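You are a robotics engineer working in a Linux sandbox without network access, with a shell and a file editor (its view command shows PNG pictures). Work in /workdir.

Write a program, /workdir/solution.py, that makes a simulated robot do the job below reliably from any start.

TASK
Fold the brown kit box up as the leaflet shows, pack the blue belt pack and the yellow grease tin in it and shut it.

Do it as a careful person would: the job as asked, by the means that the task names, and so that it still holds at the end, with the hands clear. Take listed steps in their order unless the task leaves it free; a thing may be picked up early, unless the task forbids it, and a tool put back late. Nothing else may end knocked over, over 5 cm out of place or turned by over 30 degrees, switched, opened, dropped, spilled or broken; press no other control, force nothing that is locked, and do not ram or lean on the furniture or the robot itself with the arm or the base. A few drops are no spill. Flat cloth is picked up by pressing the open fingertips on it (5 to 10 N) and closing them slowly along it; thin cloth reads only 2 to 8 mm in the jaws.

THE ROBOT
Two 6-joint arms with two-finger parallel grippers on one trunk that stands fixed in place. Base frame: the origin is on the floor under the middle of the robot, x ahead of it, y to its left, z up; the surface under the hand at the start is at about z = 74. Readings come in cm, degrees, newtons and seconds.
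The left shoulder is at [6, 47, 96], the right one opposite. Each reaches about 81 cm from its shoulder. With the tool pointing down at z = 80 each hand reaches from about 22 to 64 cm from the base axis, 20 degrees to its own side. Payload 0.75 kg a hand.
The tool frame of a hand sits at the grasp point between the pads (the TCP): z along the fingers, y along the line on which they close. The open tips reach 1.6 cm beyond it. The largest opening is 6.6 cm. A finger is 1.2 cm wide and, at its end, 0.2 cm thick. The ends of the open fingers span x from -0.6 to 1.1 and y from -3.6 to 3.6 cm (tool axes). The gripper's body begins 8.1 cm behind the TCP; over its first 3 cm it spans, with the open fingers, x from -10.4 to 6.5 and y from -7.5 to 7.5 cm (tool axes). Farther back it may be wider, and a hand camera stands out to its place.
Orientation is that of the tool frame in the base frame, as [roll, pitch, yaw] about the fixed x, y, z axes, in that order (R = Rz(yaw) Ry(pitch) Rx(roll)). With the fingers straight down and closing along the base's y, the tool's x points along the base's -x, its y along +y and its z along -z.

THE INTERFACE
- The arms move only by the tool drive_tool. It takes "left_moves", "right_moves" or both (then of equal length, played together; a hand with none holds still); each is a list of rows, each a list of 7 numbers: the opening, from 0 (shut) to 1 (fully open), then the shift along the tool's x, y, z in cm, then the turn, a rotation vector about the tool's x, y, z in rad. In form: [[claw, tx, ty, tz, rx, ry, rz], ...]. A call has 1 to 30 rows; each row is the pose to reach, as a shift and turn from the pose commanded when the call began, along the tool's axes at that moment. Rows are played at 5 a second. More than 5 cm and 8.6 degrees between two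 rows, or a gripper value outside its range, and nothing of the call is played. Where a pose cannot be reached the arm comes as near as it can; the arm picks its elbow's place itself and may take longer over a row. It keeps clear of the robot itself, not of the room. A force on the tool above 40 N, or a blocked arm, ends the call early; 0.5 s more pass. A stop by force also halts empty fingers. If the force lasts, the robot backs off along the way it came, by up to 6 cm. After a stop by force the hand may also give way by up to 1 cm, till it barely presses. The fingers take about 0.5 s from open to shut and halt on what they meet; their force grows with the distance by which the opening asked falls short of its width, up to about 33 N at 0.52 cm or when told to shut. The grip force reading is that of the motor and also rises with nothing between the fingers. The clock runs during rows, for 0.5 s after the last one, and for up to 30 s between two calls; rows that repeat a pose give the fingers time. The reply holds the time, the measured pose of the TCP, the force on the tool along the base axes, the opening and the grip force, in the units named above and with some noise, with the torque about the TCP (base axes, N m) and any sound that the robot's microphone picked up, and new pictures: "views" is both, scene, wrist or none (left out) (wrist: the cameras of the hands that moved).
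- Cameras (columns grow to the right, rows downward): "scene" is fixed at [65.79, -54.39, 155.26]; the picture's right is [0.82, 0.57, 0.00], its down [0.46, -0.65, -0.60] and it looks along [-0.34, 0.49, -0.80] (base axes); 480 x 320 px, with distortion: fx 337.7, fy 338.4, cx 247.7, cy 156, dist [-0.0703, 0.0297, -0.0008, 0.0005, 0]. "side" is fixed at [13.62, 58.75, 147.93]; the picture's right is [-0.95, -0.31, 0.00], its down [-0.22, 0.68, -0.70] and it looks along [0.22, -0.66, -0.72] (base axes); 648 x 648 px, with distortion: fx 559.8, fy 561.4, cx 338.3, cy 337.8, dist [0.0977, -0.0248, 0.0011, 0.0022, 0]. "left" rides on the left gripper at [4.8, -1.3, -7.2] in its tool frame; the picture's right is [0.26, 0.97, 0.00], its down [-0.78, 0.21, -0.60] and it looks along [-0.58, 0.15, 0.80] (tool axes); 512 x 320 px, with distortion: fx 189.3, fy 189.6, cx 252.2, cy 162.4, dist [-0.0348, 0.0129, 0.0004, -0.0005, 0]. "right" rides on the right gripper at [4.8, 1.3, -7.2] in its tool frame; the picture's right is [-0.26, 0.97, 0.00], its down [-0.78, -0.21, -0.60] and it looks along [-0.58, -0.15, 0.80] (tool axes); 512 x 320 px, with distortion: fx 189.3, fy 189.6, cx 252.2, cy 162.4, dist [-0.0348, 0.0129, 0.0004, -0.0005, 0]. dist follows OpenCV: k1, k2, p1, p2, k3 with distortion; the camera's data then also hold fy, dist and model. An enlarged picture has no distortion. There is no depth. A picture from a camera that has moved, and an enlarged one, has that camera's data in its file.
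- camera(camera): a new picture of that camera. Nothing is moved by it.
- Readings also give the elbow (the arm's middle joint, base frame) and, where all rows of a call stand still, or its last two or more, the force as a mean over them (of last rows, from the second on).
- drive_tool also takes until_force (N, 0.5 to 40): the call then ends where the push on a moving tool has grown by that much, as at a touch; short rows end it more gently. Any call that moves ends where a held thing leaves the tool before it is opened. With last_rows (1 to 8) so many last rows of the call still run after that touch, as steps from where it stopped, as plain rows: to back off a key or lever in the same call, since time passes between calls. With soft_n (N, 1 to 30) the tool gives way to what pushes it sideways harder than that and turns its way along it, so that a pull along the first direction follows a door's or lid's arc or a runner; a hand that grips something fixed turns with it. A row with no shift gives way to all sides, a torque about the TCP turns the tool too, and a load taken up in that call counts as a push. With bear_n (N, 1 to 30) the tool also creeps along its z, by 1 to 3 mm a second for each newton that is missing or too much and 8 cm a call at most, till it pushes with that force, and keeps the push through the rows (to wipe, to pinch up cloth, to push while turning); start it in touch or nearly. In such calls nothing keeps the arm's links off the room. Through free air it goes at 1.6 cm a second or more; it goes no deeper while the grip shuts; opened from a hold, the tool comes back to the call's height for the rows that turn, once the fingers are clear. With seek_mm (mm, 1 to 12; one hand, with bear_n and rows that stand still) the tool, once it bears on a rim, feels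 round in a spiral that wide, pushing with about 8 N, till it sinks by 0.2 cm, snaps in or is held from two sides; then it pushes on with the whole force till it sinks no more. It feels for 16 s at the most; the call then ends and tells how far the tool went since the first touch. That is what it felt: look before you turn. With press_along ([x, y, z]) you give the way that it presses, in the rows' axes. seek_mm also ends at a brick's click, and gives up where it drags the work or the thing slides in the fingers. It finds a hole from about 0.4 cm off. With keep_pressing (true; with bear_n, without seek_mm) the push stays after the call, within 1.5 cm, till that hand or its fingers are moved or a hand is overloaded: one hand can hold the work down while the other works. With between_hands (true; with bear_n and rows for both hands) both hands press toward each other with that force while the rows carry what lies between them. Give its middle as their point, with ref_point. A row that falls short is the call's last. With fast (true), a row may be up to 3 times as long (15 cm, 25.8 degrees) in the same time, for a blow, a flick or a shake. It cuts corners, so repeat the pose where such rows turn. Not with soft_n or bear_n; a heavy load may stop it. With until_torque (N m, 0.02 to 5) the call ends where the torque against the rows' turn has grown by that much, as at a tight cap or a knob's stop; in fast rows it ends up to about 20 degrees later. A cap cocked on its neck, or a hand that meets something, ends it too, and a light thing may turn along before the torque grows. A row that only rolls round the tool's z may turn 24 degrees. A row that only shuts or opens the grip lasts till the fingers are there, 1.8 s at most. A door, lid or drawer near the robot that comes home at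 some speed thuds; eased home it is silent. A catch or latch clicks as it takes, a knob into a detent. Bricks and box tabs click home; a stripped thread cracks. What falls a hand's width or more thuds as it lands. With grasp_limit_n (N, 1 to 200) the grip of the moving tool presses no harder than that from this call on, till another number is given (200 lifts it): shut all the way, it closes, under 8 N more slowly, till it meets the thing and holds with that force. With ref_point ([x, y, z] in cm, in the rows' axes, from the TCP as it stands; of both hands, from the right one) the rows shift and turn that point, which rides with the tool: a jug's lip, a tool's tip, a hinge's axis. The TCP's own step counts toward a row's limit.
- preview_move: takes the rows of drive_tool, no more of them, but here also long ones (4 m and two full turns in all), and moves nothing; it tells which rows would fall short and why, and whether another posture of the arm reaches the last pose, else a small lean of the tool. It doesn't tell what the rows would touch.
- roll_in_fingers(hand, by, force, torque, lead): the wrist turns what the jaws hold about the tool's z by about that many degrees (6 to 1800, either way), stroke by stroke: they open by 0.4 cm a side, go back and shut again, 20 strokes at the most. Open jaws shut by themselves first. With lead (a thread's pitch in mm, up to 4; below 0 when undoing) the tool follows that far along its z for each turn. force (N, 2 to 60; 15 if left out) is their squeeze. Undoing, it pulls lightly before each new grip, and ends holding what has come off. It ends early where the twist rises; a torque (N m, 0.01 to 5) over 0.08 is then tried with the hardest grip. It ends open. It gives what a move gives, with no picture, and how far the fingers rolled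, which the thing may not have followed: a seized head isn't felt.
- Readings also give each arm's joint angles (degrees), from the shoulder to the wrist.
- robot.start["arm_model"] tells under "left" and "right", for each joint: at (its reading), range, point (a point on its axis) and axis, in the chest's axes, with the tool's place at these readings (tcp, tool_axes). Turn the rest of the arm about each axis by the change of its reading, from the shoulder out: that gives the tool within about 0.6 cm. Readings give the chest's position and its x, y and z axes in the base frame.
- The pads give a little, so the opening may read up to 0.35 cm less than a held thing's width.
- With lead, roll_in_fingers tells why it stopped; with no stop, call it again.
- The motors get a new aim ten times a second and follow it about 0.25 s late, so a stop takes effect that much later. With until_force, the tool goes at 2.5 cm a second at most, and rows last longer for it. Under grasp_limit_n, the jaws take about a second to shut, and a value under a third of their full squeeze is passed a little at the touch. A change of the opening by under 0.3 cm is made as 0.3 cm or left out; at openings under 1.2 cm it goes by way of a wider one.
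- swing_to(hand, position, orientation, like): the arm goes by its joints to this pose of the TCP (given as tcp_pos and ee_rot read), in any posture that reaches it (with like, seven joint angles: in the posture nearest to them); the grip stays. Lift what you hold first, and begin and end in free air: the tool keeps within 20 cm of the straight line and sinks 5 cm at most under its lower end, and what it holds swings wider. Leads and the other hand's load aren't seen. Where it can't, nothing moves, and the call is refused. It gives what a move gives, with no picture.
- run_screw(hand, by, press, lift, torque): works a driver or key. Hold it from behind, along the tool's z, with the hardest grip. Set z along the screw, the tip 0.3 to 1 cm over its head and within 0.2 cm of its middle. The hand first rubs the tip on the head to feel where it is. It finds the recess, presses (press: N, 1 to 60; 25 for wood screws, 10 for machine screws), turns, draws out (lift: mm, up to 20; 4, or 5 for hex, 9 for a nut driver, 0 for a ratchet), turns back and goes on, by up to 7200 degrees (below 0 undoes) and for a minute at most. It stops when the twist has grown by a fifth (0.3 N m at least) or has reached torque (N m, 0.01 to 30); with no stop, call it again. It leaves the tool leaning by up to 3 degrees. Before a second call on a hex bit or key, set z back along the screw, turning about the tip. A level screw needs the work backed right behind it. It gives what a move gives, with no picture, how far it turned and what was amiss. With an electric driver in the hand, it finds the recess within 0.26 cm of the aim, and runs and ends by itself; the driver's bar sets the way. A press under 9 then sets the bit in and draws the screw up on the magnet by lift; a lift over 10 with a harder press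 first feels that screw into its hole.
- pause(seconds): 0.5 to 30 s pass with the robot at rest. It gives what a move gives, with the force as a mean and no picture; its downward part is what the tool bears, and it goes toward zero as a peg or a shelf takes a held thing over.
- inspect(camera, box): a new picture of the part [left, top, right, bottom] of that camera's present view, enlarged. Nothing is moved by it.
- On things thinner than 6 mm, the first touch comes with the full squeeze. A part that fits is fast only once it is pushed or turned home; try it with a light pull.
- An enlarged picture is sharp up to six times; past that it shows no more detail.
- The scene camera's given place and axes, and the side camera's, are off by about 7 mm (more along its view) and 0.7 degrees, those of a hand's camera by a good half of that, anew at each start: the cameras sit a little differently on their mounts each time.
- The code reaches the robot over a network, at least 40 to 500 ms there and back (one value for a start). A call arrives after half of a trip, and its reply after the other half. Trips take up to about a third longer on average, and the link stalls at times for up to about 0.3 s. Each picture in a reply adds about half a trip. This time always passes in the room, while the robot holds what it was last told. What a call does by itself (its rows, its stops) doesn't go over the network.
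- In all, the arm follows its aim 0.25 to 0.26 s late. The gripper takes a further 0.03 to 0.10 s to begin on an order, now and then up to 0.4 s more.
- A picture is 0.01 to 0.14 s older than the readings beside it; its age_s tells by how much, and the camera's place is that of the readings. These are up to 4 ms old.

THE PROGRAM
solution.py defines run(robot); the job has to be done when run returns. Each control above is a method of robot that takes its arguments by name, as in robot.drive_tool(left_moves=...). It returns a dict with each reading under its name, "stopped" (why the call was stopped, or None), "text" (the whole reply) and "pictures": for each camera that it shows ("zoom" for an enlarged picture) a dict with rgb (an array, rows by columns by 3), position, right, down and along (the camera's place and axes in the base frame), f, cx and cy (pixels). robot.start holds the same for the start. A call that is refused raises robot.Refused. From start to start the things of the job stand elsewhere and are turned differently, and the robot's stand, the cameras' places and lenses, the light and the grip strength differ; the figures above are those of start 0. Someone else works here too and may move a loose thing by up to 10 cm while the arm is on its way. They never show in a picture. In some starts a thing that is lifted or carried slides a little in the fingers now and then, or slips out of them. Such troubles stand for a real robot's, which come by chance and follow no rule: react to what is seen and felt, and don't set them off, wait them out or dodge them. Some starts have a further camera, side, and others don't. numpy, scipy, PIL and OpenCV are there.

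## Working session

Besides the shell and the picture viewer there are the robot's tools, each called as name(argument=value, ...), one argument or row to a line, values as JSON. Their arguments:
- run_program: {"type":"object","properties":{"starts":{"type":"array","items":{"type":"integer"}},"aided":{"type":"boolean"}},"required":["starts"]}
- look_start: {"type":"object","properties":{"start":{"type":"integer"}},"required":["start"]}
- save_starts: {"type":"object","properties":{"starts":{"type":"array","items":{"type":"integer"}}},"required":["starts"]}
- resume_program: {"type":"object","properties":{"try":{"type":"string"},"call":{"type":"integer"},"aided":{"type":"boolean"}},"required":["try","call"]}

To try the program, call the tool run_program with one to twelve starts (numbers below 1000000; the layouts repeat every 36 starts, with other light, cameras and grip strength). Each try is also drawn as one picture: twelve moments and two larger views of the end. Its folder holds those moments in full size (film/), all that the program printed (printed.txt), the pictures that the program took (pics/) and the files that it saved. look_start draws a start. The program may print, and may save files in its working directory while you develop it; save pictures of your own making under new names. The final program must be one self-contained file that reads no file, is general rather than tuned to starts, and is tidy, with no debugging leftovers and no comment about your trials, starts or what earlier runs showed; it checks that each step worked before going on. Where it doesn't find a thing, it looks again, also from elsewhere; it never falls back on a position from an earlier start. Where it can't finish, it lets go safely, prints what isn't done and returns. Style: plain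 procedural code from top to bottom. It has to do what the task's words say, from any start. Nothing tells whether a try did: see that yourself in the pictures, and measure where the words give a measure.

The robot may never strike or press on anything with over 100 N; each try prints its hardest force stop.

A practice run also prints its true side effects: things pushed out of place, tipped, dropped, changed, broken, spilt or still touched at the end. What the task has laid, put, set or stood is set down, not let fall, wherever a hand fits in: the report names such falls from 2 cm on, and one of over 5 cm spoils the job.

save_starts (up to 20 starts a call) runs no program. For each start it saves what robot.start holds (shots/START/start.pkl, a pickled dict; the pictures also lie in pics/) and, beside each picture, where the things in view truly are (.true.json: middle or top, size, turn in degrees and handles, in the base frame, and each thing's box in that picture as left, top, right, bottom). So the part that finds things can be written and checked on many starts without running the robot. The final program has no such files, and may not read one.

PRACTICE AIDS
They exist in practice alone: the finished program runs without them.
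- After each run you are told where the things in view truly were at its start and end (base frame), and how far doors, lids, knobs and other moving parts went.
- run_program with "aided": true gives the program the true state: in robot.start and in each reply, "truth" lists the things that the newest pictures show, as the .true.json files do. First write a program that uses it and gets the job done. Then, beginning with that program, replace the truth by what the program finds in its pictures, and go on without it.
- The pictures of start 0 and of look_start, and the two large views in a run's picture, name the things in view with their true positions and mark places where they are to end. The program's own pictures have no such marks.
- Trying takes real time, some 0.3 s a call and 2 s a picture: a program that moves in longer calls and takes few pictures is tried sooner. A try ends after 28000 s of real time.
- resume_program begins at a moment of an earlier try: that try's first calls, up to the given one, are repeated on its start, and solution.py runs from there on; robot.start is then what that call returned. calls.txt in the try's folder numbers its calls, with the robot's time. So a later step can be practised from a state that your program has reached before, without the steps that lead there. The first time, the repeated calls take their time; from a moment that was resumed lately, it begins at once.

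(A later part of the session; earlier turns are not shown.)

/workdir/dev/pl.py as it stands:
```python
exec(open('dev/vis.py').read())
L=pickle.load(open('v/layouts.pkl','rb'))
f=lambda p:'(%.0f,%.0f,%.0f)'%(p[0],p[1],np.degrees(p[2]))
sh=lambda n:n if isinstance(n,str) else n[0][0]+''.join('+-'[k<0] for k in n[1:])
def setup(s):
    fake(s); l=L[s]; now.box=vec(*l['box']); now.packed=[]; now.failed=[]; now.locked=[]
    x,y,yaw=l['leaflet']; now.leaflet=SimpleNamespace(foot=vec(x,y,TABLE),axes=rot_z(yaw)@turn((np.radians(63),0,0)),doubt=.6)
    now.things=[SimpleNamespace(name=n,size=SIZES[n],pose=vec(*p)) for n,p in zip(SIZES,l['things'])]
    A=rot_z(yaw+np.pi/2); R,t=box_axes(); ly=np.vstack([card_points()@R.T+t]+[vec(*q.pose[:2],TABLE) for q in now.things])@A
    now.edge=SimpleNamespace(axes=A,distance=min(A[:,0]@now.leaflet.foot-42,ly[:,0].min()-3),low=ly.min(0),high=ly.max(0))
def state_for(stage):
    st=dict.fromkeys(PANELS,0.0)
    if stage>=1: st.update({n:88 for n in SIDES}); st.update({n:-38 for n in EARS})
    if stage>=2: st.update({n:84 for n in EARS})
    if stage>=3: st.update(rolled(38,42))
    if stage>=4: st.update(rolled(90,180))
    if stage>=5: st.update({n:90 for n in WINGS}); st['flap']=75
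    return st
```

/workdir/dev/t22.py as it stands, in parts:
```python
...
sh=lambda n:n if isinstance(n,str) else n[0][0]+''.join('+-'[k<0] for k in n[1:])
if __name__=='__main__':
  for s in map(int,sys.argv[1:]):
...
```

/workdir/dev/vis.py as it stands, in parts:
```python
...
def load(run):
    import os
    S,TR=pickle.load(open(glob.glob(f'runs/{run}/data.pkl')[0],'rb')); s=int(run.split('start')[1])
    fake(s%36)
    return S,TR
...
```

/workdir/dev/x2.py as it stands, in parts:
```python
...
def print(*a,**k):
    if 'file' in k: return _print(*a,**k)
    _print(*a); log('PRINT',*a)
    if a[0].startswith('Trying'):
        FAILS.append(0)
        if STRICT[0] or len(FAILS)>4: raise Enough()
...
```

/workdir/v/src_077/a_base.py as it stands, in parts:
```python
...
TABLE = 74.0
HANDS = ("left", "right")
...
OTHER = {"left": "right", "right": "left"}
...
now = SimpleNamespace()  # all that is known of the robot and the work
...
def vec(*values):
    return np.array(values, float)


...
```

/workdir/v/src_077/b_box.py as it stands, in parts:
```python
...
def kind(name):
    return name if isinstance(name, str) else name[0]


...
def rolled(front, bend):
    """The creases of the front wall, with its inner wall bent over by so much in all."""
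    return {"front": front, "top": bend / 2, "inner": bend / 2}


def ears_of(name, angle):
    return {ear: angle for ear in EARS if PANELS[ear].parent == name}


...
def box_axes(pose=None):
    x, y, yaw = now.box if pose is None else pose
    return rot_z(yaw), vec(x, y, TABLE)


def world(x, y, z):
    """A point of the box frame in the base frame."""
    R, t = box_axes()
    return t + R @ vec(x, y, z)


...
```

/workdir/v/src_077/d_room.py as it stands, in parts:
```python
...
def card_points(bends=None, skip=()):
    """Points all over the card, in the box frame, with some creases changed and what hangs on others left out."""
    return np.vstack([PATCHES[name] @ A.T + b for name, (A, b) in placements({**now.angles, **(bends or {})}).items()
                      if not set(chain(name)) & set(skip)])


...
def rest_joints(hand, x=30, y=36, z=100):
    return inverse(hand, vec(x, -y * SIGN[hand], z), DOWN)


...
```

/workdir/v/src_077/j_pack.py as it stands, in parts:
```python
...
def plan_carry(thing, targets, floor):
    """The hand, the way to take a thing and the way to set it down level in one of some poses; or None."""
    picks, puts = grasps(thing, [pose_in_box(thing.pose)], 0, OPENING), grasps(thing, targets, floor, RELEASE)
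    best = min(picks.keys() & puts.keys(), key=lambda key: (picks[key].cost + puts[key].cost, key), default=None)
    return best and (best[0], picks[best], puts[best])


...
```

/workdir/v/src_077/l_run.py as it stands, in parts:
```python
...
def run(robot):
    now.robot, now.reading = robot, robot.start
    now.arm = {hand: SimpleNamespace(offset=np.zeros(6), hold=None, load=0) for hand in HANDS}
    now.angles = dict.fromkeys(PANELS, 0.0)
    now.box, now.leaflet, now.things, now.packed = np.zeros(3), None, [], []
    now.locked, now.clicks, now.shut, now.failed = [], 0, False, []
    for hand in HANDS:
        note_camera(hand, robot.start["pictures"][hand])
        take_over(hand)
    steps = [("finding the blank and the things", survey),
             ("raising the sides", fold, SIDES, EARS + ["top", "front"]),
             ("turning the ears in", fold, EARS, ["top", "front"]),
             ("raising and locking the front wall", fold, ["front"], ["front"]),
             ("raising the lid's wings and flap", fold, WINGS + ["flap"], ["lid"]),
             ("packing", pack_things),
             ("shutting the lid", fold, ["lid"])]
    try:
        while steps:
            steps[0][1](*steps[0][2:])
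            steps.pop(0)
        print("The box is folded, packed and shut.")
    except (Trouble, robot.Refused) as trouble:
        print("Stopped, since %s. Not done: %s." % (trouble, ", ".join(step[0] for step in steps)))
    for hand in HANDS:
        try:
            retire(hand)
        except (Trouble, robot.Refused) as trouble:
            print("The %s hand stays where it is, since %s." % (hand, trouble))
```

View /workdir/v/a.png

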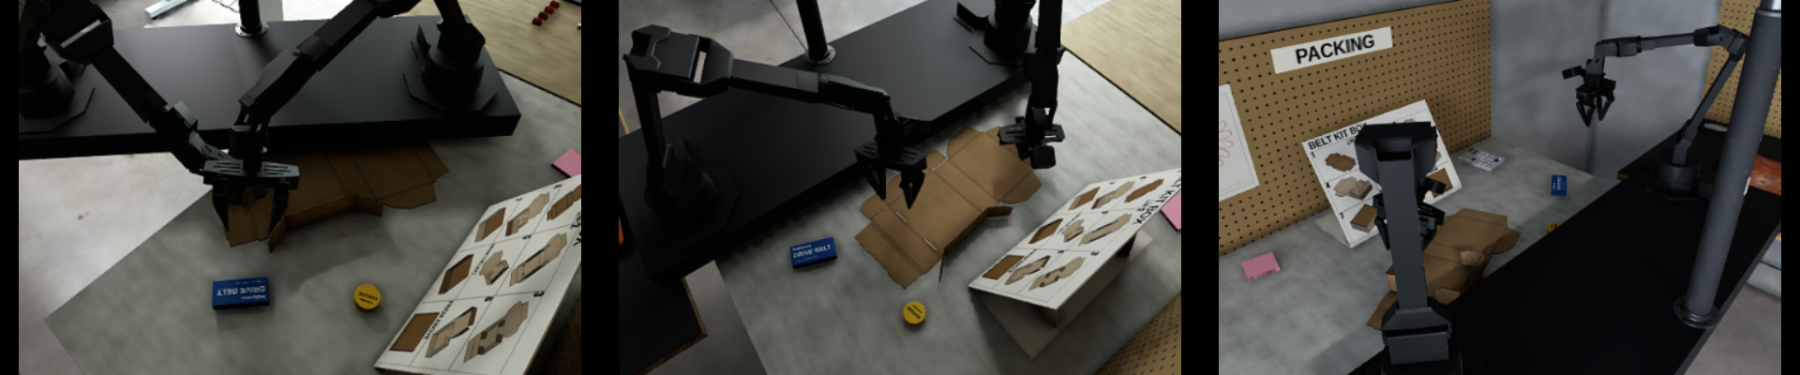

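```bash
cd /workdir; cat src/j_pack.py; grep -n "def fake" -A14 dev/vis.py; head -12 dev/vis.py; ls dev; python3 - <<'P'
import pickle,numpy as np
L=pickle.load(open('v/layouts.pkl','rb'))
f=lambda p:'(%.0f,%.0f,%.0f)'%(p[0],p[1],np.degrees(p[2]))
for s in sorted(L): l=L[s]; print(s,f(l['box']),'leaf',f(l['leaflet']),*[f(t) for t in l['things']])
P
```

```text
# ---------------------------------------------------------------- carrying the loose things

GRIP_SKEWS = (0, 14, -14, 28, -28, 42, -42)
RELEASE = 5.9  # how far the jaws open to let a thing go


def pose_in_box(pose):
    return vec(*in_box(vec(*pose[:2], TABLE))[:2], pose[2] - now.box[2])


def grasps(thing, poses, floor, width):
    """For each hand and skew, the cheapest way down to a thing that lies in one of some poses of the box frame."""
    def stops(x, y, heading, skew):
        R = along_edge(rot_z(heading)[:, 1], skew, 1, 0)
        tip = vec(x, y, floor + tip_drop(R)) + 0.9 * R[:, 2] * (1, 1, 0)
        return [stop(tip + UP * height, R, width / OPENING, bends={}) for height in (8.5 - floor, 0.3)]

    headings = np.radians(np.arange(0, 360, 180 if thing.size[0] > OPENING else 20))
    options = list(product(poses, headings, GRIP_SKEWS))
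    ways = bundle([(abs(skew) / 80, stops(x, y, yaw + heading, skew)) for (x, y, yaw), heading, skew in options],
                  [(raised(card_points()),)] * 2)
    others = [other for other in now.things if other is not thing]
    return {(hand, options[i][2]): SimpleNamespace(cost=cost, stops=ways.stops[i], pose=options[i][0])
            for hand in HANDS for i, cost in list(zip(*rate(hand, ways, now.box, others)[:2]))[::-1]}


def plan_carry(thing, targets, floor):
    """The hand, the way to take a thing and the way to set it down level in one of some poses; or None."""
    picks, puts = grasps(thing, [pose_in_box(thing.pose)], 0, OPENING), grasps(thing, targets, floor, RELEASE)
    best = min(picks.keys() & puts.keys(), key=lambda key: (picks[key].cost + puts[key].cost, key), default=None)
    return best and (best[0], picks[best], puts[best])


def carry(thing, targets, floor):
    """Take a thing and set it down in one of some poses; tell whether it stayed in the fingers till then."""
    def holding():
        return abs(jaws(hand) - (thing.size[1] - 0.2)) < 0.6

    def gripping(s, push=0):
        return stop(s.tip, s.R, 0, 0, -push * UP)

    hand, pick, put = plan_carry(thing, targets, floor)
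    retire(OTHER[hand])
    approach(hand, pick.stops[0], 0)
    follow(hand, pick.stops, rest=2)
    if tip_at(hand)[2] - pick.stops[1].tip[2] < 0.9:
        follow(hand, [gripping(pick.stops[1])], rest=4)
    held = holding()
    if held:
        others, now.things = now.things, [other for other in now.things if other is not thing]
        now.arm[hand].load = thing.size[0] / 2 + 1
        try:
            follow(hand, [gripping(pick.stops[0])], 1.2, carrying=True)
            play({hand: route(hand, inverse(hand, *in_world(gripping(put.stops[0]))[:2]), 0)}, carrying=True)
            follow(hand, [gripping(put.stops[1], 2)], rest=2, carrying=True)
            held = holding()
        except Trouble:
            held = False
        now.things, now.arm[hand].load = others, 0
    p, R = forward(hand, now.arm[hand].q)
    height = put.stops[0].tip[2] - tip_at(hand)[2]
    play({hand: line(hand, [(p, R, RELEASE / OPENING)])}, rest=3)
    play({hand: line(hand, [(p + UP * max(height, 0), R, RELEASE / OPENING)])}, rest=0)
    if held:
        thing.pose = vec(*world(*put.pose[:2], 0)[:2], put.pose[2] + now.box[2])
    return held


def free_places(thing, keep_clear):
    """Poses in the box frame, nearest to the robot's middle, where a thing can lie away from some points."""
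    spots = grid(range(24, 60, 3), range(-42, 43, 3), (TABLE,))
    R, t = box_axes()
    taken = np.vstack([keep_clear, card_points() @ R.T + t])
    free = cKDTree(taken[:, :2]).query(spots[:, :2])[0] > thing.size[0] / 2 + 4
    free &= (table_gap(spots) > 6) & (leaflet_gap(spots) > 9)
    free &= ((spots @ now.edge.axes >= now.edge.low) & (spots @ now.edge.axes <= now.edge.high))[:, :2].all(1)
    for other in now.things:
        free &= thing_gap(other, spots) > (8 if other is not thing else 1)
    spots = sorted(spots[free], key=lambda spot: length(spot - (38, 0, TABLE)) + 0.5 * length(spot[:2] - thing.pose[:2]))
    return [pose_in_box(vec(x, y, yaw)) for x, y, _ in spots[:10] for yaw in np.radians((0, 45, 90, 135))]


def set_aside(thing, keep_clear):
    """Put a thing on a free place of the table; tell whether that worked."""
    for _ in range(3):
        look_at_thing(thing)
        places = free_places(thing, keep_clear)
        if not (places and plan_carry(thing, places, 0)):
            return False
        if carry(thing, places, 0):
            return True
    return False


def lies_inside(thing):
    x, y, yaw = pose_in_box(thing.pose)
    half = np.abs(rot_z(yaw)) @ thing.size / 2 if thing.size[0] > OPENING else thing.size / 2
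    return abs(x) + half[0] < 9.5 and abs(y - 0.3) + half[1] < 7.3


def pack(thing):
    """Put a thing on the box's floor, in the half that is free, and see that it lies there."""
    for _ in range(7):
        look_at_thing(thing)
        if lies_inside(thing):
            now.packed.append(thing.name)
            return
        taken = [np.sign(pose_in_box(other.pose)[0]) for other in now.things if other.name in now.packed]
        targets = [vec(3.6 * s, 0.4, np.pi / 2) for s in (1, -1) if s not in taken]
        if plan_carry(thing, targets, CARD):
            carry(thing, targets, CARD)
            look_at_box()
        elif not set_aside(thing, np.zeros((0, 3))):
            break
    raise Trouble("the %s can't be put in the box" % thing.name)
4:def fake(s):
5-    now.reading=pickle.load(open(f'shots/{s}/start.pkl','rb'))
6-    now.arm={h:SimpleNamespace(offset=np.zeros(6),hold=None,grip=1,q=read_joints(h),push=np.zeros(3)) for h in HANDS}
7-    now.angles={n:0.0 for n in PANELS}; now.things=[]; now.leaflet=None; now.box=vec(40,0,0)
8-    for h in HANDS: note_camera(h,now.reading['pictures'][h])
9-def draw(shot,fit=None,pose=None,angles=None):
10-    im=np.clip(shot.rgb-8,0,255).astype(np.uint8); im[shot.clear==0]=im[shot.clear==0]//2+np.uint8([0,0,70])
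11-    im=cv2.resize(im,None,fx=2,fy=2)
12-    R,t=(fit.axes,fit.origin) if fit else box_axes(pose)
13-    eye=viewpoint(shot)[0]
14-    _,_,P,_=outline((eye-t)@R,fit.angles if fit else angles or now.angles)
15-    for u in pixels_of(shot,P@R.T+t):
16-        if np.abs(u).max()<2000: cv2.circle(im,(int(2*u[0]+1),int(2*u[1]+1)),1,(255,0,0),-1)
17-    return im
18-def sheet(ims,cols=3,w=512,name='v/a.png'):
import pickle,glob,sys,time
for f in sorted(glob.glob('src/[a-y]_*.py')): exec(open(f).read())
np.set_printoptions(precision=2,suppress=True,linewidth=200)
def fake(s):
    now.reading=pickle.load(open(f'shots/{s}/start.pkl','rb'))
    now.arm={h:SimpleNamespace(offset=np.zeros(6),hold=None,grip=1,q=read_joints(h),push=np.zeros(3)) for h in HANDS}
    now.angles={n:0.0 for n in PANELS}; now.things=[]; now.leaflet=None; now.box=vec(40,0,0)
    for h in HANDS: note_camera(h,now.reading['pictures'][h])
def draw(shot,fit=None,pose=None,angles=None):
    im=np.clip(shot.rgb-8,0,255).astype(np.uint8); im[shot.clear==0]=im[shot.clear==0]//2+np.uint8([0,0,70])
    im=cv2.resize(im,None,fx=2,fy=2)
    R,t=(fit.axes,fit.origin) if fit else box_axes(pose)
ck.py
collect1.py
devlib.py
e1.py
e10.py
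e11.py
e12.py
e13.py
e14.py
e15.py
e16.py
e17.py
e18.py
e19.py
e2.py
e20.py
e21.py
e22.py
e23.py
e24.py
e25.py
e26.py
e27.py
e3.py
e4.py
e5.py
e6.py
e7.py
e8.py
e9.py
geo.py
kin.py
lib0.py
lib1.py
lidlib.py
mont.py
off.py
ortho.py
pl.py
sheet.py
strict.py
summ.py
t1.py
t10.py
t11.py
t12.py
t13.py
t14.py
t15.py
t16.py
t17.py
t18.py
t19.py
t2.py
t20.py
t21.py
t22.py
t23.py
t24.py
t25.py
t3.py
t4.py
t5.py
t6.py
t7.py
t8.py
t9.py
util.py
vis.py
x1.py
x2.py
y1.py
y2.py
y3.py
y4.py
y5.py
y6.py
y7.py
0 (44,8,176) leaf (62,6,-85) (38,-35,-54) (24,-14,-62)
1 (40,12,7) leaf (58,8,-86) (24,-26,13) (43,-13,-49)
2 (26,1,20) leaf (57,-5,-77) (38,-39,-76) (33,-27,11)
3 (39,2,22) leaf (66,9,-92) (40,-28,-62) (59,-23,170)
4 (36,4,-33) leaf (63,2,-88) (29,-40,-84) (51,-38,-98)
5 (32,-2,-26) leaf (55,-6,-94) (30,-29,138) (43,-32,33)
6 (39,19,6) leaf (65,12,-93) (32,-28,122) (45,-15,48)
7 (36,14,-154) leaf (63,17,-79) (32,-37,-64) (40,-26,-74)
8 (42,5,9) leaf (63,19,-95) (31,-28,-57) (44,-32,-87)
9 (36,12,47) leaf (48,38,-49) (52,-18,48) (59,-9,153)
10 (39,17,-6) leaf (66,17,-94) (40,-25,-156) (37,-9,170)
11 (28,11,14) leaf (51,37,-44) (52,-1,-88) (54,22,-114)
12 (34,7,-30) leaf (64,6,-92) (45,-22,-167) (23,-32,97)
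13 (34,7,34) leaf (57,4,-97) (26,-27,-145) (45,-16,-74)
14 (38,10,-19) leaf (62,8,-88) (42,-18,74) (27,-22,164)
15 (43,5,-3) leaf (73,11,-93) (53,-20,-176) (51,-31,-117)
16 (45,4,-4) leaf (63,6,-99) (35,-30,-5) (52,-40,-64)
17 (33,4,17) leaf (56,5,-101) (42,-27,36) (26,-25,34)
18 (34,13,31) leaf (48,25,-46) (57,-14,172) (58,7,-154)
19 (38,5,-9) leaf (57,3,-102) (34,-28,93) (45,-23,-48)
20 (41,4,-29) leaf (68,-10,-87) (39,-22,-156) (51,-36,73)
21 (44,-1,17) leaf (63,4,-84) (27,-40,162) (38,-25,99)
22 (32,0,-10) leaf (53,15,-87) (28,-29,70) (52,-18,13)
23 (36,3,11) leaf (61,6,-89) (40,-36,58) (56,-21,-32)
24 (36,1,-33) leaf (66,9,-92) (42,-27,-16) (26,-27,-48)
25 (39,0,5) leaf (65,-2,-86) (40,-23,-13) (43,-33,32)
26 (43,9,-33) leaf (73,13,-95) (61,-28,-174) (59,-9,162)
27 (31,18,56) leaf (63,34,-47) (54,-19,-51) (51,-6,-143)
28 (39,17,-175) leaf (69,12,-82) (40,-25,94) (48,-22,-57)
29 (35,11,45) leaf (67,10,-89) (35,-21,-135) (29,-33,97)
30 (44,2,-1) leaf (60,5,-99) (49,-26,-175) (23,-26,32)
31 (41,-1,-21) leaf (70,-5,-98) (45,-31,81) (56,-17,0)
32 (35,1,15) leaf (58,1,-96) (35,-37,112) (40,-22,121)
33 (44,14,6) leaf (74,-0,-93) (49,-23,117) (62,-9,-140)
34 (46,3,0) leaf (70,9,-80) (34,-30,-52) (47,-26,177)
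35 (41,1,10) leaf (61,12,-89) (34,-35,-49) (22,-21,154)
```

```bash
cd /workdir; cat src/f_look.py | sed -n 1,245p; grep -h "leaflet \[" runs/0[5-7]*/log.txt /dev/null | wc -l; for d in runs/0[5-7]*; do l=$(grep -h "leaflet \[" $d/log.txt 2>/dev/null | head -1 | cut -c1-75); [ -n "$l" ] && echo "$d $l"; done
```

```text
# ---------------------------------------------------------------- choosing where to look from

def attitudes(tilts, spins):
    """The tool's axes for fingers that lean from straight down by some angles, every way round."""
    return np.array([turn(np.radians(tilt) * rot_z(heading)[0]) @ DOWN @ rot_z(spin) for tilt in tilts
                     for heading in np.linspace(0, 2 * np.pi, 1 + tilt // 3, endpoint=False)
                     for spin in np.linspace(0, 2 * np.pi, spins, endpoint=False)])


VIEWING = attitudes((0, 14, 28), 10)


def vantages(hand, eyes):
    """For each of some places, the postures in free air that put a hand's camera there."""
    card = raised(card_points())
    for eye in eyes:
        q = inverse(hand, eye - VIEWING @ now.arm[hand].camera.at, VIEWING)
        q = q[np.isfinite(joint_cost(q))]
        q = q[free_gap(hand, q, 1, card) > 3] if len(q) else q
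        if len(q):
            yield eye, q


def shown(hand, eye, q, points):
    """Which points a hand's camera would show from each of some postures."""
    other = now.arm[OTHER[hand]]
    pixels = project(now.arm[hand].camera.cam, (points - eye) @ camera_pose(hand, q)[1])
    clear = cv2.erode(past_fingers(hand, OPENING), np.ones((15, 15)))
    return sample(clear, pixels, 0) * in_sight(eye, points, balls(OTHER[hand], other.q, other.grip))


def telling_spots(eye, name, angle):
    """The spots on the table that would look different from an eye if a crease had another angle."""
    differing = silhouette(eye, now.angles, 0.7) != silhouette(eye, {**now.angles, name: angle}, 0.7)
    return np.argwhere(differing.T[..., None]) * 0.7 - (REACH, REACH, 0)


def box_views(hand, name=None):
    """Postures for a look at the box, and how well each would tell its pose and the angle of one crease."""
    R, t = box_axes()
    qs, merits = [np.zeros((0, 6))], [np.zeros(0)]
    for eye, q in vantages(hand, grid(range(-12, 13, 6), range(-14, 29, 7), (25, 33)) @ R.T + t):
        _, _, points, out = outline(in_box(eye), now.angles)
        seen = shown(hand, eye, q, points @ R.T + t)
        pulls = np.c_[out, (points[:, 0] * out[:, 1] - points[:, 1] * out[:, 0]) / 12]
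        pulls *= (np.where(points[:, 2] < 1, 25, 12) / length(points - in_box(eye)))[:, None]
        merit = np.log(np.linalg.eigvalsh(np.einsum("vp,pi,pj->vij", seen, pulls, pulls))[:, 0] + 0.1)
        if name:
            angle = now.angles[name]
            areas = [shown(hand, eye, q, telling_spots(in_box(eye), name, other) @ R.T + t).sum(1) / 2
                     for other in ((angle - 15, 0) if angle > 15 else (angle + 20, angle + 60))]
            merit += 1.5 * np.log(0.5 + np.min(areas, 0).clip(0, 15))
        qs.append(q)
        merits.append(merit - 0.5 * joint_cost(q))
    return np.vstack(qs), np.concatenate(merits)


def thing_views(hand, thing):
    """Postures for a look at a loose thing, the better the more nearly from above."""
    centre = vec(*thing.pose[:2], TABLE + 1)
    ring = centre + grid((-1, 0, 1), (-1, 0, 1), (0,)) * (thing.size / 2 + 1) @ rot_z(thing.pose[2]).T
    qs, merits = [np.zeros((0, 6))], [np.zeros(0)]
    for eye, q in vantages(hand, centre + grid(range(-18, 13, 6), range(-18, 19, 6), (21, 28))):
        qs.append(q)
        merits.append(shown(hand, eye, q, ring).sum(1) - length(eye - centre) / 5 - 0.5 * joint_cost(q))
    return np.vstack(qs), np.concatenate(merits)


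def pictures_from(views, count):
    """Take pictures from the best of some postures of either hand, each time from somewhere else."""
    views = {hand: (q, merits - 0.25 * length(q - now.arm[hand].q)) for hand, (q, merits) in views.items() if len(q)}
    for _ in range(count if views else 0):
        hand = max(views, key=lambda h: views[h][1].max())
        q, merits = views[hand]
        card = raised(card_points())
        best = np.argsort(-merits)[:60]
        best = best[free_gap(hand, q[best], 1, card) > 2]
        if len(best):
            travel(hand, q[best[0]], 1, rest=3)
            yield shoot(hand)
        merits -= 3 * np.exp(-length(q - now.arm[hand].q) / 0.5) + (len(best) == 0)


# ---------------------------------------------------------------- keeping track of the work

def free_hands():
    return [hand for hand in HANDS if not now.arm[hand].hold]


def read_box(shot, name, margin):
    """Update the box's pose and creases from a picture, if it bears them out. A named crease may be far
    from what is expected, and has to be told by some margin."""
    before, better_by = (now.box, now.angles), margin
    for far in (3, 12):
        now.box = search(shot, before[0], far)
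        for _ in range(2 if name else 1):
            if name:
                shape, better_by = guess_shape(shot, name, before[1])
                now.angles = {**now.angles, **shape}
            loose = [crease for crease, angle in now.angles.items() if angle != 0 and crease not in now.locked]
            fit = fit_outline(shot, now.box, (1, 1, 0.15, 0.25, 0.25, 3), loose)
            now.box = pose_of(fit)
        if fit.share > 0.7 and fit.count > 35 and better_by >= margin:
            now.angles = fit.angles
            for thing in now.things:
                seen = spot_thing(shot, thing.name)
                if seen and length(seen.pose[:2] - thing.pose[:2]) > 2:
                    thing.pose = seen.pose
            return True
        now.box, now.angles = before
    return False


def look_at_box(name=None):
    """See where the box is and how it is folded, from more places if need be."""
    for count, margin in ((2, 5), (3, 4), (4, -np.inf)):
        views = {hand: box_views(hand, name) for hand in free_hands()}
        if any(read_box(shot, name, margin) for shot in pictures_from(views, count)):
            return
        for hand in HANDS:
            retire(hand)
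    raise Trouble("the box can't be made out")


def look_at_thing(thing):
    """See where a loose thing is: from close by, or else in a new look round."""
    def find(shots):
        for shot in shots:
            seen = spot_thing(shot, thing.name)
            if seen:
                thing.pose = seen.pose
                return True
        return False

    for _ in range(2):
        expected = thing.pose
        views = {hand: thing_views(hand, thing) for hand in free_hands()}
        if not (find(pictures_from(views, 3)) or find(look_round(0)) or find(look_round(1))):
            raise Trouble("the %s can't be found" % thing.name)
        if length(thing.pose[:2] - expected[:2]) < 3:
            return


# ---------------------------------------------------------------- the first look round

def look_round(attempt):
    """Pictures of the whole table from high over it."""
    for hand in HANDS:
        let_go(hand)
        travel(hand, rest_joints(hand, z=107), 1)
    for hand in HANDS[::-1]:
        s, aside = SIGN[hand], (0, 7, -7)[attempt]
        for x, y, tilt, heading, spin in ((26, 28, 0, 0, 0), (35, 27, 18, 0, -25), (30, 14, 32, 0, 0),
                                          (34, 6, 15, 40, 10), (28, 10, 0, 0, 40)):
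            R = turn(np.radians(tilt) * rot_z(np.radians(s * heading - 90))[:, 0]) @ DOWN @ rot_z(np.radians(s * spin))
            travel(hand, inverse(hand, vec(x + abs(aside) / 2, -s * (y + aside), 109), R), 1, rest=3)
            yield shoot(hand)
        travel(hand, rest_joints(hand, z=107), 1)


def fit_blank(shots, pose, far):
    fits = [fit_outline(shot, search(shot, pose, far) if far else pose, (2, 2, 1.5, 3, 3, 3)) for shot in shots]
    return [fit for fit in fits if fit.share > 0.75 and fit.count > 45]


def find_blank(shots):
    """Find the flat blank anywhere in reach, and which of its ends is the lid."""
    middle, turns = vec(38, 5, 0), np.radians(np.arange(0, 360, 5))
    scores = sum(maximum_filter(score, (3, 5, 5), mode=("wrap", "nearest", "nearest")) + 0.2 * score
                 for score in (matches(shot, middle, turns, 26) for shot in shots))
    first = best_match(scores, middle, turns)
    second = best_match(scores * (np.cos(middle[2] + turns - first[2]) < -0.9)[:, None, None], middle, turns)
    now.box, fits = max(((pose, fit_blank(shots, pose, 6)) for pose in (first, second)),
                        key=lambda found: sum(fit.count for fit in found[1]))
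    return fits


def calibrate(fits):
    """Find the joints' offsets, the cameras' true places and the blank's pose that agree with all pictures."""
    seen = []
    for fit in fits:
        eye, axes = viewpoint(fit.shot)
        lever = np.eye(6)
        lever[:3, 3:] = np.radians(np.cross((eye - fit.origin) @ fit.axes, np.eye(3)).T)
        spread = np.linalg.inv(fit.information) + lever @ np.diag(np.repeat((0.05, 0.15), 3) ** 2) @ lever.T
        seen.append((fit.shot, (fit.origin - eye) @ axes, axes.T @ fit.axes, np.linalg.inv(np.linalg.cholesky(spread))))
    doubt = np.tile(np.r_[np.radians(np.full(6, 2)), 0.25, 0.25, 0.7, np.radians(np.full(3, 0.4))], 2)

    def misses(x):
        R, t = box_axes(now.box + x[24:])
        errors = dict(zip(HANDS, (x[:24] * doubt).reshape(2, 12)))
        rows = [x[:24]]
        for shot, origin, blank, weight in seen:
            eye, axes = camera_pose(shot.hand, shot.q + errors[shot.hand][:6], errors[shot.hand][6:])
            rows.append(weight @ np.r_[(eye + axes @ origin - t) @ R, np.degrees(rotvec_of(R.T @ axes @ blank))])
        return np.concatenate(rows)

    x = least_squares(misses, least_squares(misses, np.zeros(27)).x, loss="soft_l1", f_scale=2).x
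    now.box = now.box + x[24:]
    for hand, error in zip(HANDS, (x[:24] * doubt).reshape(2, 12)):
        arm = now.arm[hand]
        arm.q = arm.q + error[:6] - arm.offset
        arm.offset, arm.camera.error = error[:6], error[6:]


def close_pictures(hand, taken):
    """Pictures of the blank from postures that differ as much as can be."""
    q, merits = box_views(hand)
    q = q[merits > merits.max() - 1.3] if len(q) else q
    chosen = [shot.q for shot in taken if shot.hand == hand] + [now.arm[hand].q]
    for _ in range(6 if len(q) else 0):
        chosen.append(q[cdist(q * (2, 2, 2, 1, 1.5, 0.7), np.array(chosen) * (2, 2, 2, 1, 1.5, 0.7)).min(1).argmax()])
    left, shots = chosen[-6:], []
    while left:
        travel(hand, left.pop(np.argmin(length(np.array(left) - now.arm[hand].q))), 1, rest=3)
        shots.append(shoot(hand))
    retire(hand)
    return shots


def survey():
    """Find the blank, the leaflet, the table's edge and the two things, and calibrate the arms on the blank."""
    for attempt in range(3):
        shots = list(look_round(attempt))
        fits = find_blank(shots)
        if {fit.shot.hand for fit in fits} != set(HANDS):
            continue
        calibrate(fits)
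        now.leaflet = find_leaflet(shots, 2.5)
        for hand in HANDS:
            shots += close_pictures(hand, shots)
        calibrate(fit_blank(shots, now.box, 3))
        fits = fit_blank(shots, now.box, 0)
        if len(fits) < 12 or max(length(fit.origin - box_axes()[1]) for fit in fits) > 1.5:
            continue
        calibrate(fits)
        now.leaflet = None
        sightings = [[seen for seen in (spot_thing(shot, name) for shot in shots) if seen] for name in SIZES]
        if all(sightings):
            now.things = [min(seen, key=lambda thing: thing.slant) for seen in sightings]
            now.leaflet = find_leaflet(shots, 0.6)
            now.edge = find_table_edge(shots)
            return
    raise Trouble("the blank and the things to pack can't be made out")
19
runs/055_start25   109 leaflet [63.52  0.11 74.  ] edge [1.   0.01 0.  ] 20.4 [array([ 41.19
runs/055_start3   126 leaflet [63.58  8.72 74.  ] edge [1.   0.01 0.  ] 15.8 [array([ 40.31
runs/055_start32   116 leaflet [58.37 -1.3  74.  ] edge [1.   0.01 0.  ] 17.7 [array([ 35.28
runs/058_start25   107 leaflet [64.31  0.12 74.  ] edge [1.   0.03 0.  ] 20.6 [array([ 41.18
runs/058_start3   126 leaflet [63.55  8.69 74.  ] edge [ 1.   -0.02  0.  ] 15.3 [array([ 40
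runs/058_start32   116 leaflet [58.35 -1.36 74.  ] edge [1.   0.01 0.  ] 17.3 [array([ 35.26
runs/058_start9   124 leaflet [47.67 38.7  74.  ] edge [0.7  0.72 0.  ] 11.8 [array([ 52.04
runs/064_start25   106 leaflet [63.32  0.   74.  ] edge [ 1.   -0.02  0.  ] 20.6 [array([ 41
runs/064_start3   127 leaflet [63.54  8.74 74.  ] edge [1.   0.01 0.  ] 15.8 [array([ 40.24
runs/064_start32   117 leaflet [58.02 -1.58 74.  ] edge [1.   0.01 0.  ] 17.6 [array([ 35.22
runs/064_start9   125 leaflet [47.74 38.72 74.  ] edge [0.69 0.72 0.  ] 11.7 [array([ 52.03
runs/068_start25   108 leaflet [64.71  0.98 74.  ] edge [ 1.   -0.01  0.  ] 20.8 [array([ 41
runs/068_start3   127 leaflet [63.56  8.74 74.  ] edge [1.   0.01 0.  ] 12.5 [array([ 40.25
runs/068_start32   117 leaflet [57.99 -1.72 74.  ] edge [1.   0.01 0.  ] 17.6 [array([ 35.28
runs/068_start9   125 leaflet [47.6  38.46 74.  ] edge [0.7  0.71 0.  ] 12.1 [array([ 52.  
runs/078_start36   133 leaflet [60.98  9.35 74.  ] edge [1.   0.04 0.  ] 17.5 [array([ 39.11
runs/078_start39   118 leaflet [63.39  8.64 74.  ] edge [1. 0. 0.] 13.9 [array([ 40.31, -28.
runs/078_start47   125 leaflet [52.17 35.07 74.  ] edge [0.68 0.73 0.  ] 9.8 [array([51.87, 
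runs/078_start58   111 leaflet [53.07 14.53 74.  ] edge [1.   0.06 0.  ] 16.7 [array([ 28.04
```

```bash
cd /workdir; cat > dev/sim.py <<'P'
import sys,os
os.environ['OMP_NUM_THREADS']='1'; os.environ['OPENBLAS_NUM_THREADS']='1'
exec(open('dev/pl.py').read())
cv2.setNumThreads(1)
OUT=[]; rng=np.random.default_rng(0)
def look_at_box(name=None): pass
def look_at_thing(t): pass
def let_go(h): now.arm[h].hold=None
def retire(h): let_go(h); now.arm[h].q=rest_joints(h)
def take_hold(plan):
    now.arm[plan.hand].hold=None; now.arm[OTHER[plan.hand]].hold=plan.helps[0][0]; return True
def drag(holds,goal):
    d=goal-now.box; now.box=goal-d*rng.uniform(0,.15,3)+rng.normal(0,1,3)*(.3,.3,.015); OUT.append('>'+f(now.box))
def carry(thing,targets,floor):
    hand,pick,put=plan_carry(thing,targets,floor); thing.pose=vec(*world(*put.pose[:2],0)[:2],put.pose[2]+now.box[2])
    OUT.append('%s%s:%.1f/%.1f'%('IN' if floor else 'ASIDE'+f(thing.pose),thing.name[0],pick.cost,put.cost)); return True
COSTS=[]
def fake_op(plan):
    n=plan.job.name; k=kind(n); OUT.append('%s%s:%.1f'%(sh(n),plan.hand[0].upper(),plan.cost)); COSTS.append(plan.cost)
    if k=='side': now.angles.update({n:rng.uniform(88,96),**ears_of(n,-40)})
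    if k=='ear': now.angles[n]=90
    if k=='top': now.angles.update(rolled(rng.uniform(30,42),rng.uniform(42,62)))
    if k=='front': now.angles.update(rolled(90,180)); now.locked=[n]
    if k=='wing': now.angles[n]=92
    if k=='flap': now.angles[n]=73
    if k=='lid': now.shut=True
    now.box=now.box+rng.normal(0,1,3)*(.2,.2,.01)
WORK={k:(a,fake_op,c) for k,(a,b,c) in WORK.items()}
class Stop(Exception): pass
def print(*a):
    OUT.append('!!'+str(a[-1])); raise Stop()
def sim(s,seed=0):
    global rng
    rng=np.random.default_rng(seed*100+s); OUT.clear(); COSTS.clear(); setup(s); now.shut=False
    for h in HANDS: now.arm[h].load=0; retire(h)
    if abs(now.edge.axes[0,0])>.9: now.edge.distance=max(now.edge.distance,min(19,now.edge.low[0]+1)); now.edge.axes=np.eye(3); R,t=box_axes(); ly=np.vstack([card_points()@R.T+t]+[vec(*q.pose[:2],TABLE) for q in now.things]); now.edge.low,now.edge.high=ly.min(0),ly.max(0); now.edge.distance=min(19,ly[:,0].min()+3)
    t0=time.process_time(); ok=True; OUT.append(f(now.box))
    try:
        for st in STEPS()[1:]: st[1](*st[2:])
    except Stop: ok=False
    except Trouble as e: ok=False; OUT.append('!!'+str(e))
    sys.stdout.write('%2d %s max%.1f %3.0fs %s\n'%(s,'ok  ' if ok else 'FAIL',max(COSTS+[0]),time.process_time()-t0,' '.join(OUT))); sys.stdout.flush()
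src=open('src/l_run.py').read(); a=src.index('    steps = ['); b=src.index('    try:',a)
exec('def STEPS():\n'+src[a:b]+'    return steps\n')
if __name__=='__main__':
    for s in sys.argv[2:]: sim(int(s),int(sys.argv[1]))
P
(timeout 560 python3 dev/sim.py 0 $(seq 0 2 35) > v/s0.txt 2>&1 &) ; timeout 560 python3 dev/sim.py 0 $(seq 1 2 35) > v/s1.txt 2>&1; sleep 5; sort -n v/s0.txt v/s1.txt
```

```text
 0 FAIL max2.5  28s (44,8,176) >(40,4,204) s+R:1.7 s-L:2.5 e--L:0.6 e++R:1.1 e+-L:2.5 >(33,11,204) !!there is no room to work on the ear
 1 FAIL max2.5  56s (40,12,7) s-R:2.5 >(36,12,12) s+L:1.9 e++L:0.5 e--R:1.8 >(34,7,-23) e-+L:1.0 e+-R:1.9 topR:-0.0 >(38,4,-2) frontR:2.4 >(42,0,20) w+L:2.0 flapL:2.3 ASIDE(27,-12,0)g:0.1/0.0 >(45,-16,11) w-L:2.4 >(44,-1,-3) >(42,12,-11) ASIDE(39,-15,90)b:0.2/0.2 ASIDE(45,-18,45)b:0.0/0.0 ASIDE(39,-12,45)b:0.0/0.0 ASIDE(42,-15,45)b:0.0/0.0 ASIDE(39,-12,45)b:0.0/0.0 ASIDE(42,-15,45)b:0.0/0.0 ASIDE(39,-12,45)b:0.0/0.0 !!the belt pack can't be put in the box
 2 ok   max2.5  56s (26,1,20) s+L:1.6 >(35,-3,35) s-R:2.1 e--R:0.2 e++L:1.2 >(31,2,-1) >(30,4,-12) e+-R:1.2 >(38,4,-1) e-+L:0.9 topR:0.3 frontR:2.4 >(42,-2,23) >(42,-4,24) w+L:1.6 flapL:2.0 >(45,-15,12) w-L:2.5 >(37,-2,-10) >(33,4,-24) INb:0.3/1.5 INg:0.2/0.8 lidL:0.7
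 3 ok   max2.7  66s (39,2,22) s-R:1.7 s+L:2.0 e--R:0.7 e++L:1.2 >(39,1,-22) e-+L:0.6 e+-R:1.5 topR:-0.2 frontR:1.1 >(44,-4,14) >(47,-8,44) >(48,-8,47) w+L:1.1 flapL:1.7 >(51,-12,27) w-R:2.7 >(44,-1,1) >(42,3,-11) INb:0.3/1.8 INg:0.6/1.5 lidL:1.2
 4 ok   max2.4 102s (36,4,-33) s-L:1.6 s+R:2.0 e+-R:0.8 e-+L:1.1 >(36,4,5) >(36,4,10) e--R:0.6 e++L:0.9 topR:0.6 >(42,0,-11) frontR:1.8 >(46,-4,26) >(48,-8,46) w+L:1.1 flapL:1.7 >(48,-16,49) w-R:2.4 >(45,-4,18) >(42,4,-9) INb:0.6/2.3 INg:0.4/1.5 lidL:1.1
 5 ok   max2.8  61s (32,-2,-26) s+R:1.8 >(35,3,17) >(36,4,22) s-R:2.8 e--R:0.5 e++L:1.1 >(36,-3,-8) >(36,-4,-13) e-+L:0.7 e+-R:1.3 topR:0.4 frontR:1.9 >(39,-7,11) w+L:1.9 flapL:2.0 >(36,-15,-10) w-L:2.8 >(33,-2,-21) >(33,-1,-25) INb:0.3/1.2 INg:0.0/0.5 lidL:0.9
 6 FAIL max4.1  64s (39,19,6) s+L:2.2 >(37,7,-25) >(36,4,-34) s-L:2.1 e-+L:0.7 e+-R:1.3 >(36,11,5) >(36,12,10) e++L:1.0 e--R:1.7 topR:1.1 >(41,5,-10) frontR:3.5 >(48,2,28) >(51,0,45) w+L:1.6 flapL:2.0 >(49,-0,47) w-R:4.1 >(46,8,12) >(45,11,-10) ASIDE(33,-15,45)b:0.4/0.0 ASIDE(36,-9,45)b:0.0/0.0 ASIDE(33,-15,45)b:0.0/0.0 ASIDE(36,-9,45)b:0.0/0.0 ASIDE(33,-15,45)b:0.0/0.0 ASIDE(36,-9,45)b:0.0/0.0 ASIDE(33,-15,45)b:0.0/0.0 !!the belt pack can't be put in the box
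 7 FAIL max2.5  38s (36,14,-154) s-L:1.6 >(39,9,-157) s+R:2.5 e++R:0.7 e--L:1.3 >(42,8,-156) e+-L:1.5 >(36,11,-145) !!there is no room to work on the ear
 8 ok   max2.2  84s (42,5,9) s-R:2.1 >(40,4,13) s+L:2.2 e--R:0.9 e-+L:1.2 e++L:1.5 >(30,0,-13) e+-R:0.9 topR:0.2 >(38,-0,-13) frontR:1.9 >(45,-7,22) >(51,-11,49) w-R:1.0 w+L:2.1 flapL:2.2 >(46,-2,17) >(43,4,-12) INb:0.3/2.0 INg:0.5/1.7 lidL:1.1
 9 FAIL max3.7  59s (36,12,47) s+L:1.5 >(39,5,26) s-R:2.5 e--R:0.3 e++L:1.1 >(37,1,-10) >(36,0,-23) e-+L:0.8 e+-R:1.0 >(39,4,-2) topR:0.3 frontR:2.6 >(47,2,31) >(51,-0,48) w+L:1.4 flapL:1.7 >(48,-4,48) w-R:3.7 !!there is no room to work on the lid
10 FAIL max2.4  39s (39,17,-6) >(36,16,-1) s+L:2.2 >(36,16,-34) s-L:2.4 e-+L:0.9 e++L:1.6 >(30,12,-38) !!there is no room to work on the ear
11 FAIL max1.9  83s (28,11,14) s+L:1.9 !!there is no room to work on the side
12 ok   max3.0  45s (34,7,-30) s-L:2.2 s+R:2.2 e-+L:1.0 e++L:2.0 e+-R:1.7 >(41,4,-13) e--R:1.3 topR:-0.0 frontR:1.7 >(46,-1,31) >(48,-4,48) w+L:1.4 flapL:1.9 >(48,-4,39) w-R:3.0 >(43,2,2) >(42,4,-12) INb:0.3/2.0 INg:0.7/1.6 lidL:1.0
13 ok   max3.1  43s (34,7,34) s+L:1.4 >(39,8,15) s-R:2.8 e--R:0.8 e++L:1.4 e-+L:1.4 >(31,4,-11) e+-R:1.7 topR:-0.1 >(38,4,-2) frontR:2.4 >(42,-4,11) w+L:1.9 flapL:2.1 >(33,-1,-24) w-L:3.1 INb:0.5/1.4 INg:0.0/0.6 lidL:1.0
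14 ok   max4.1  79s (38,10,-19) >(35,8,-1) s+L:2.3 >(42,8,-0) s-R:2.4 e-+L:0.9 e++L:0.9 e--R:1.5 >(31,11,-31) >(30,12,-36) e+-R:2.2 >(33,12,-35) topR:1.4 >(38,2,-14) >(39,0,-13) frontR:2.0 >(45,-0,31) >(48,0,48) w+L:1.7 flapL:2.2 w-R:4.1 >(44,2,5) >(42,4,-11) INb:0.2/2.0 INg:0.5/1.6 lidL:1.1
15 ok   max3.0  97s (43,5,-3) s-R:2.1 >(40,4,11) s+L:2.3 e--R:0.8 e-+L:1.0 e++L:1.6 >(32,0,-9) >(30,-0,-12) e+-R:0.9 topR:0.2 >(38,1,-12) frontR:2.1 >(47,-2,22) >(53,-4,46) w+L:1.4 flapL:2.0 >(48,-4,35) w-R:3.0 >(43,3,-4) >(43,4,-9) INb:0.2/2.3 INg:0.4/1.6 lidL:1.1
```

```bash
cd /workdir; cat v/s0.txt v/s1.txt | sort -n | tail -n +17 | cut -c1-330; grep -n "^def " src/e_see.py; sed -n '/^def find_table_edge/,$p' src/e_see.py
```

```text
4:def project(cam, points):
15:def sample(image, pixels, order=1):
19:def given_pose(cam):
23:def note_camera(hand, cam):
30:def camera_pose(hand, q, error=None):
37:def past_fingers(hand, width):
49:def develop(hand, cam):
65:def shoot(hand):
69:def viewpoint(shot):
73:def pixels_of(shot, points):
78:def in_sight(eye, points, beside):
87:def cardness(shot, pixels):
97:def make_rim():
113:def folded(panels, points, angles):
118:def shadow(eye, points):
123:def silhouette(eye, angles, cell):
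132:def outline(eye, angles):
147:def ground(shot, pose, cell, reach=REACH):
156:def matches(shot, pose, turns, far):
169:def best_match(scores, pose, turns):
175:def search(shot, pose, far):
180:def shapes(name):
191:def guess_shape(shot, name, expected):
202:def find_edges(shot, pixels, normals, reach):
216:def fit_outline(shot, pose, doubt, loose=()):
252:def pose_of(fit):
263:def find_leaflet(shots, doubt):
289:def spot_thing(shot, name):
312:def find_table_edge(shots):
def find_table_edge(shots):
    """The table's near edge, as a straight step in brightness that all pictures put in the same place,
    and along its axes the part of the table that is known from what lies on it."""
    R, t = box_axes()
    lying = np.vstack([card_points() @ R.T + t] + [vec(*thing.pose[:2], TABLE) for thing in now.things])
    best = -np.inf, None
    for heading in np.arctan2(*now.leaflet.axes[1::-1, 1]) + np.radians(np.arange(-18, 19, 1.5)):
        axes = rot_z(heading)
        nearest = (lying @ axes[:, 0]).min()
        inward = np.arange(nearest - 24, nearest + 2, 0.3)
        points = (grid(inward, t @ axes[:, 1] + np.arange(-45, 25, 2.0), (TABLE,)) @ axes.T).reshape(len(inward), -1, 3)
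        total, count = 0, 0
        for shot in shots:
            pixels = pixels_of(shot, points)
            grey = (cardness(shot, pixels) < -0.5) & in_sight(viewpoint(shot)[0], points, shot.beside)
            light = np.log(sample(shot.rgb[..., 1], pixels) + 1)
            both = grey[:-4] & grey[4:]
            total, count = total + both * np.clip(light[4:] - light[:-4], -0.2, 0.2), count + both
        step = np.abs(total / (count + 1)).sum(1) / ((count > 0).sum(1) + 8)
        if step.max() > best[0]:
            best = step.max(), axes, inward[step.argmax() + 2]
    _, axes, distance = best
    return SimpleNamespace(axes=axes, distance=distance, low=(lying @ axes).min(0), high=(lying @ axes).max(0))
```

```bash
cd /workdir; ls shots | wc -l; python3 - <<'P'
import cv2,numpy as np
ims=[]
for s in (0,7,28,11,18,9,27,1,6,22,13,10):
    i=cv2.imread(f'shots/{s}/pics/000_scene.png'); cv2.putText(i,str(s),(5,25),0,.9,(0,0,255),2); ims.append(i)
cv2.imwrite('v/a.png',np.vstack([np.hstack(ims[k:k+4]) for k in (0,4,8)]))
P
```

```text
36
```

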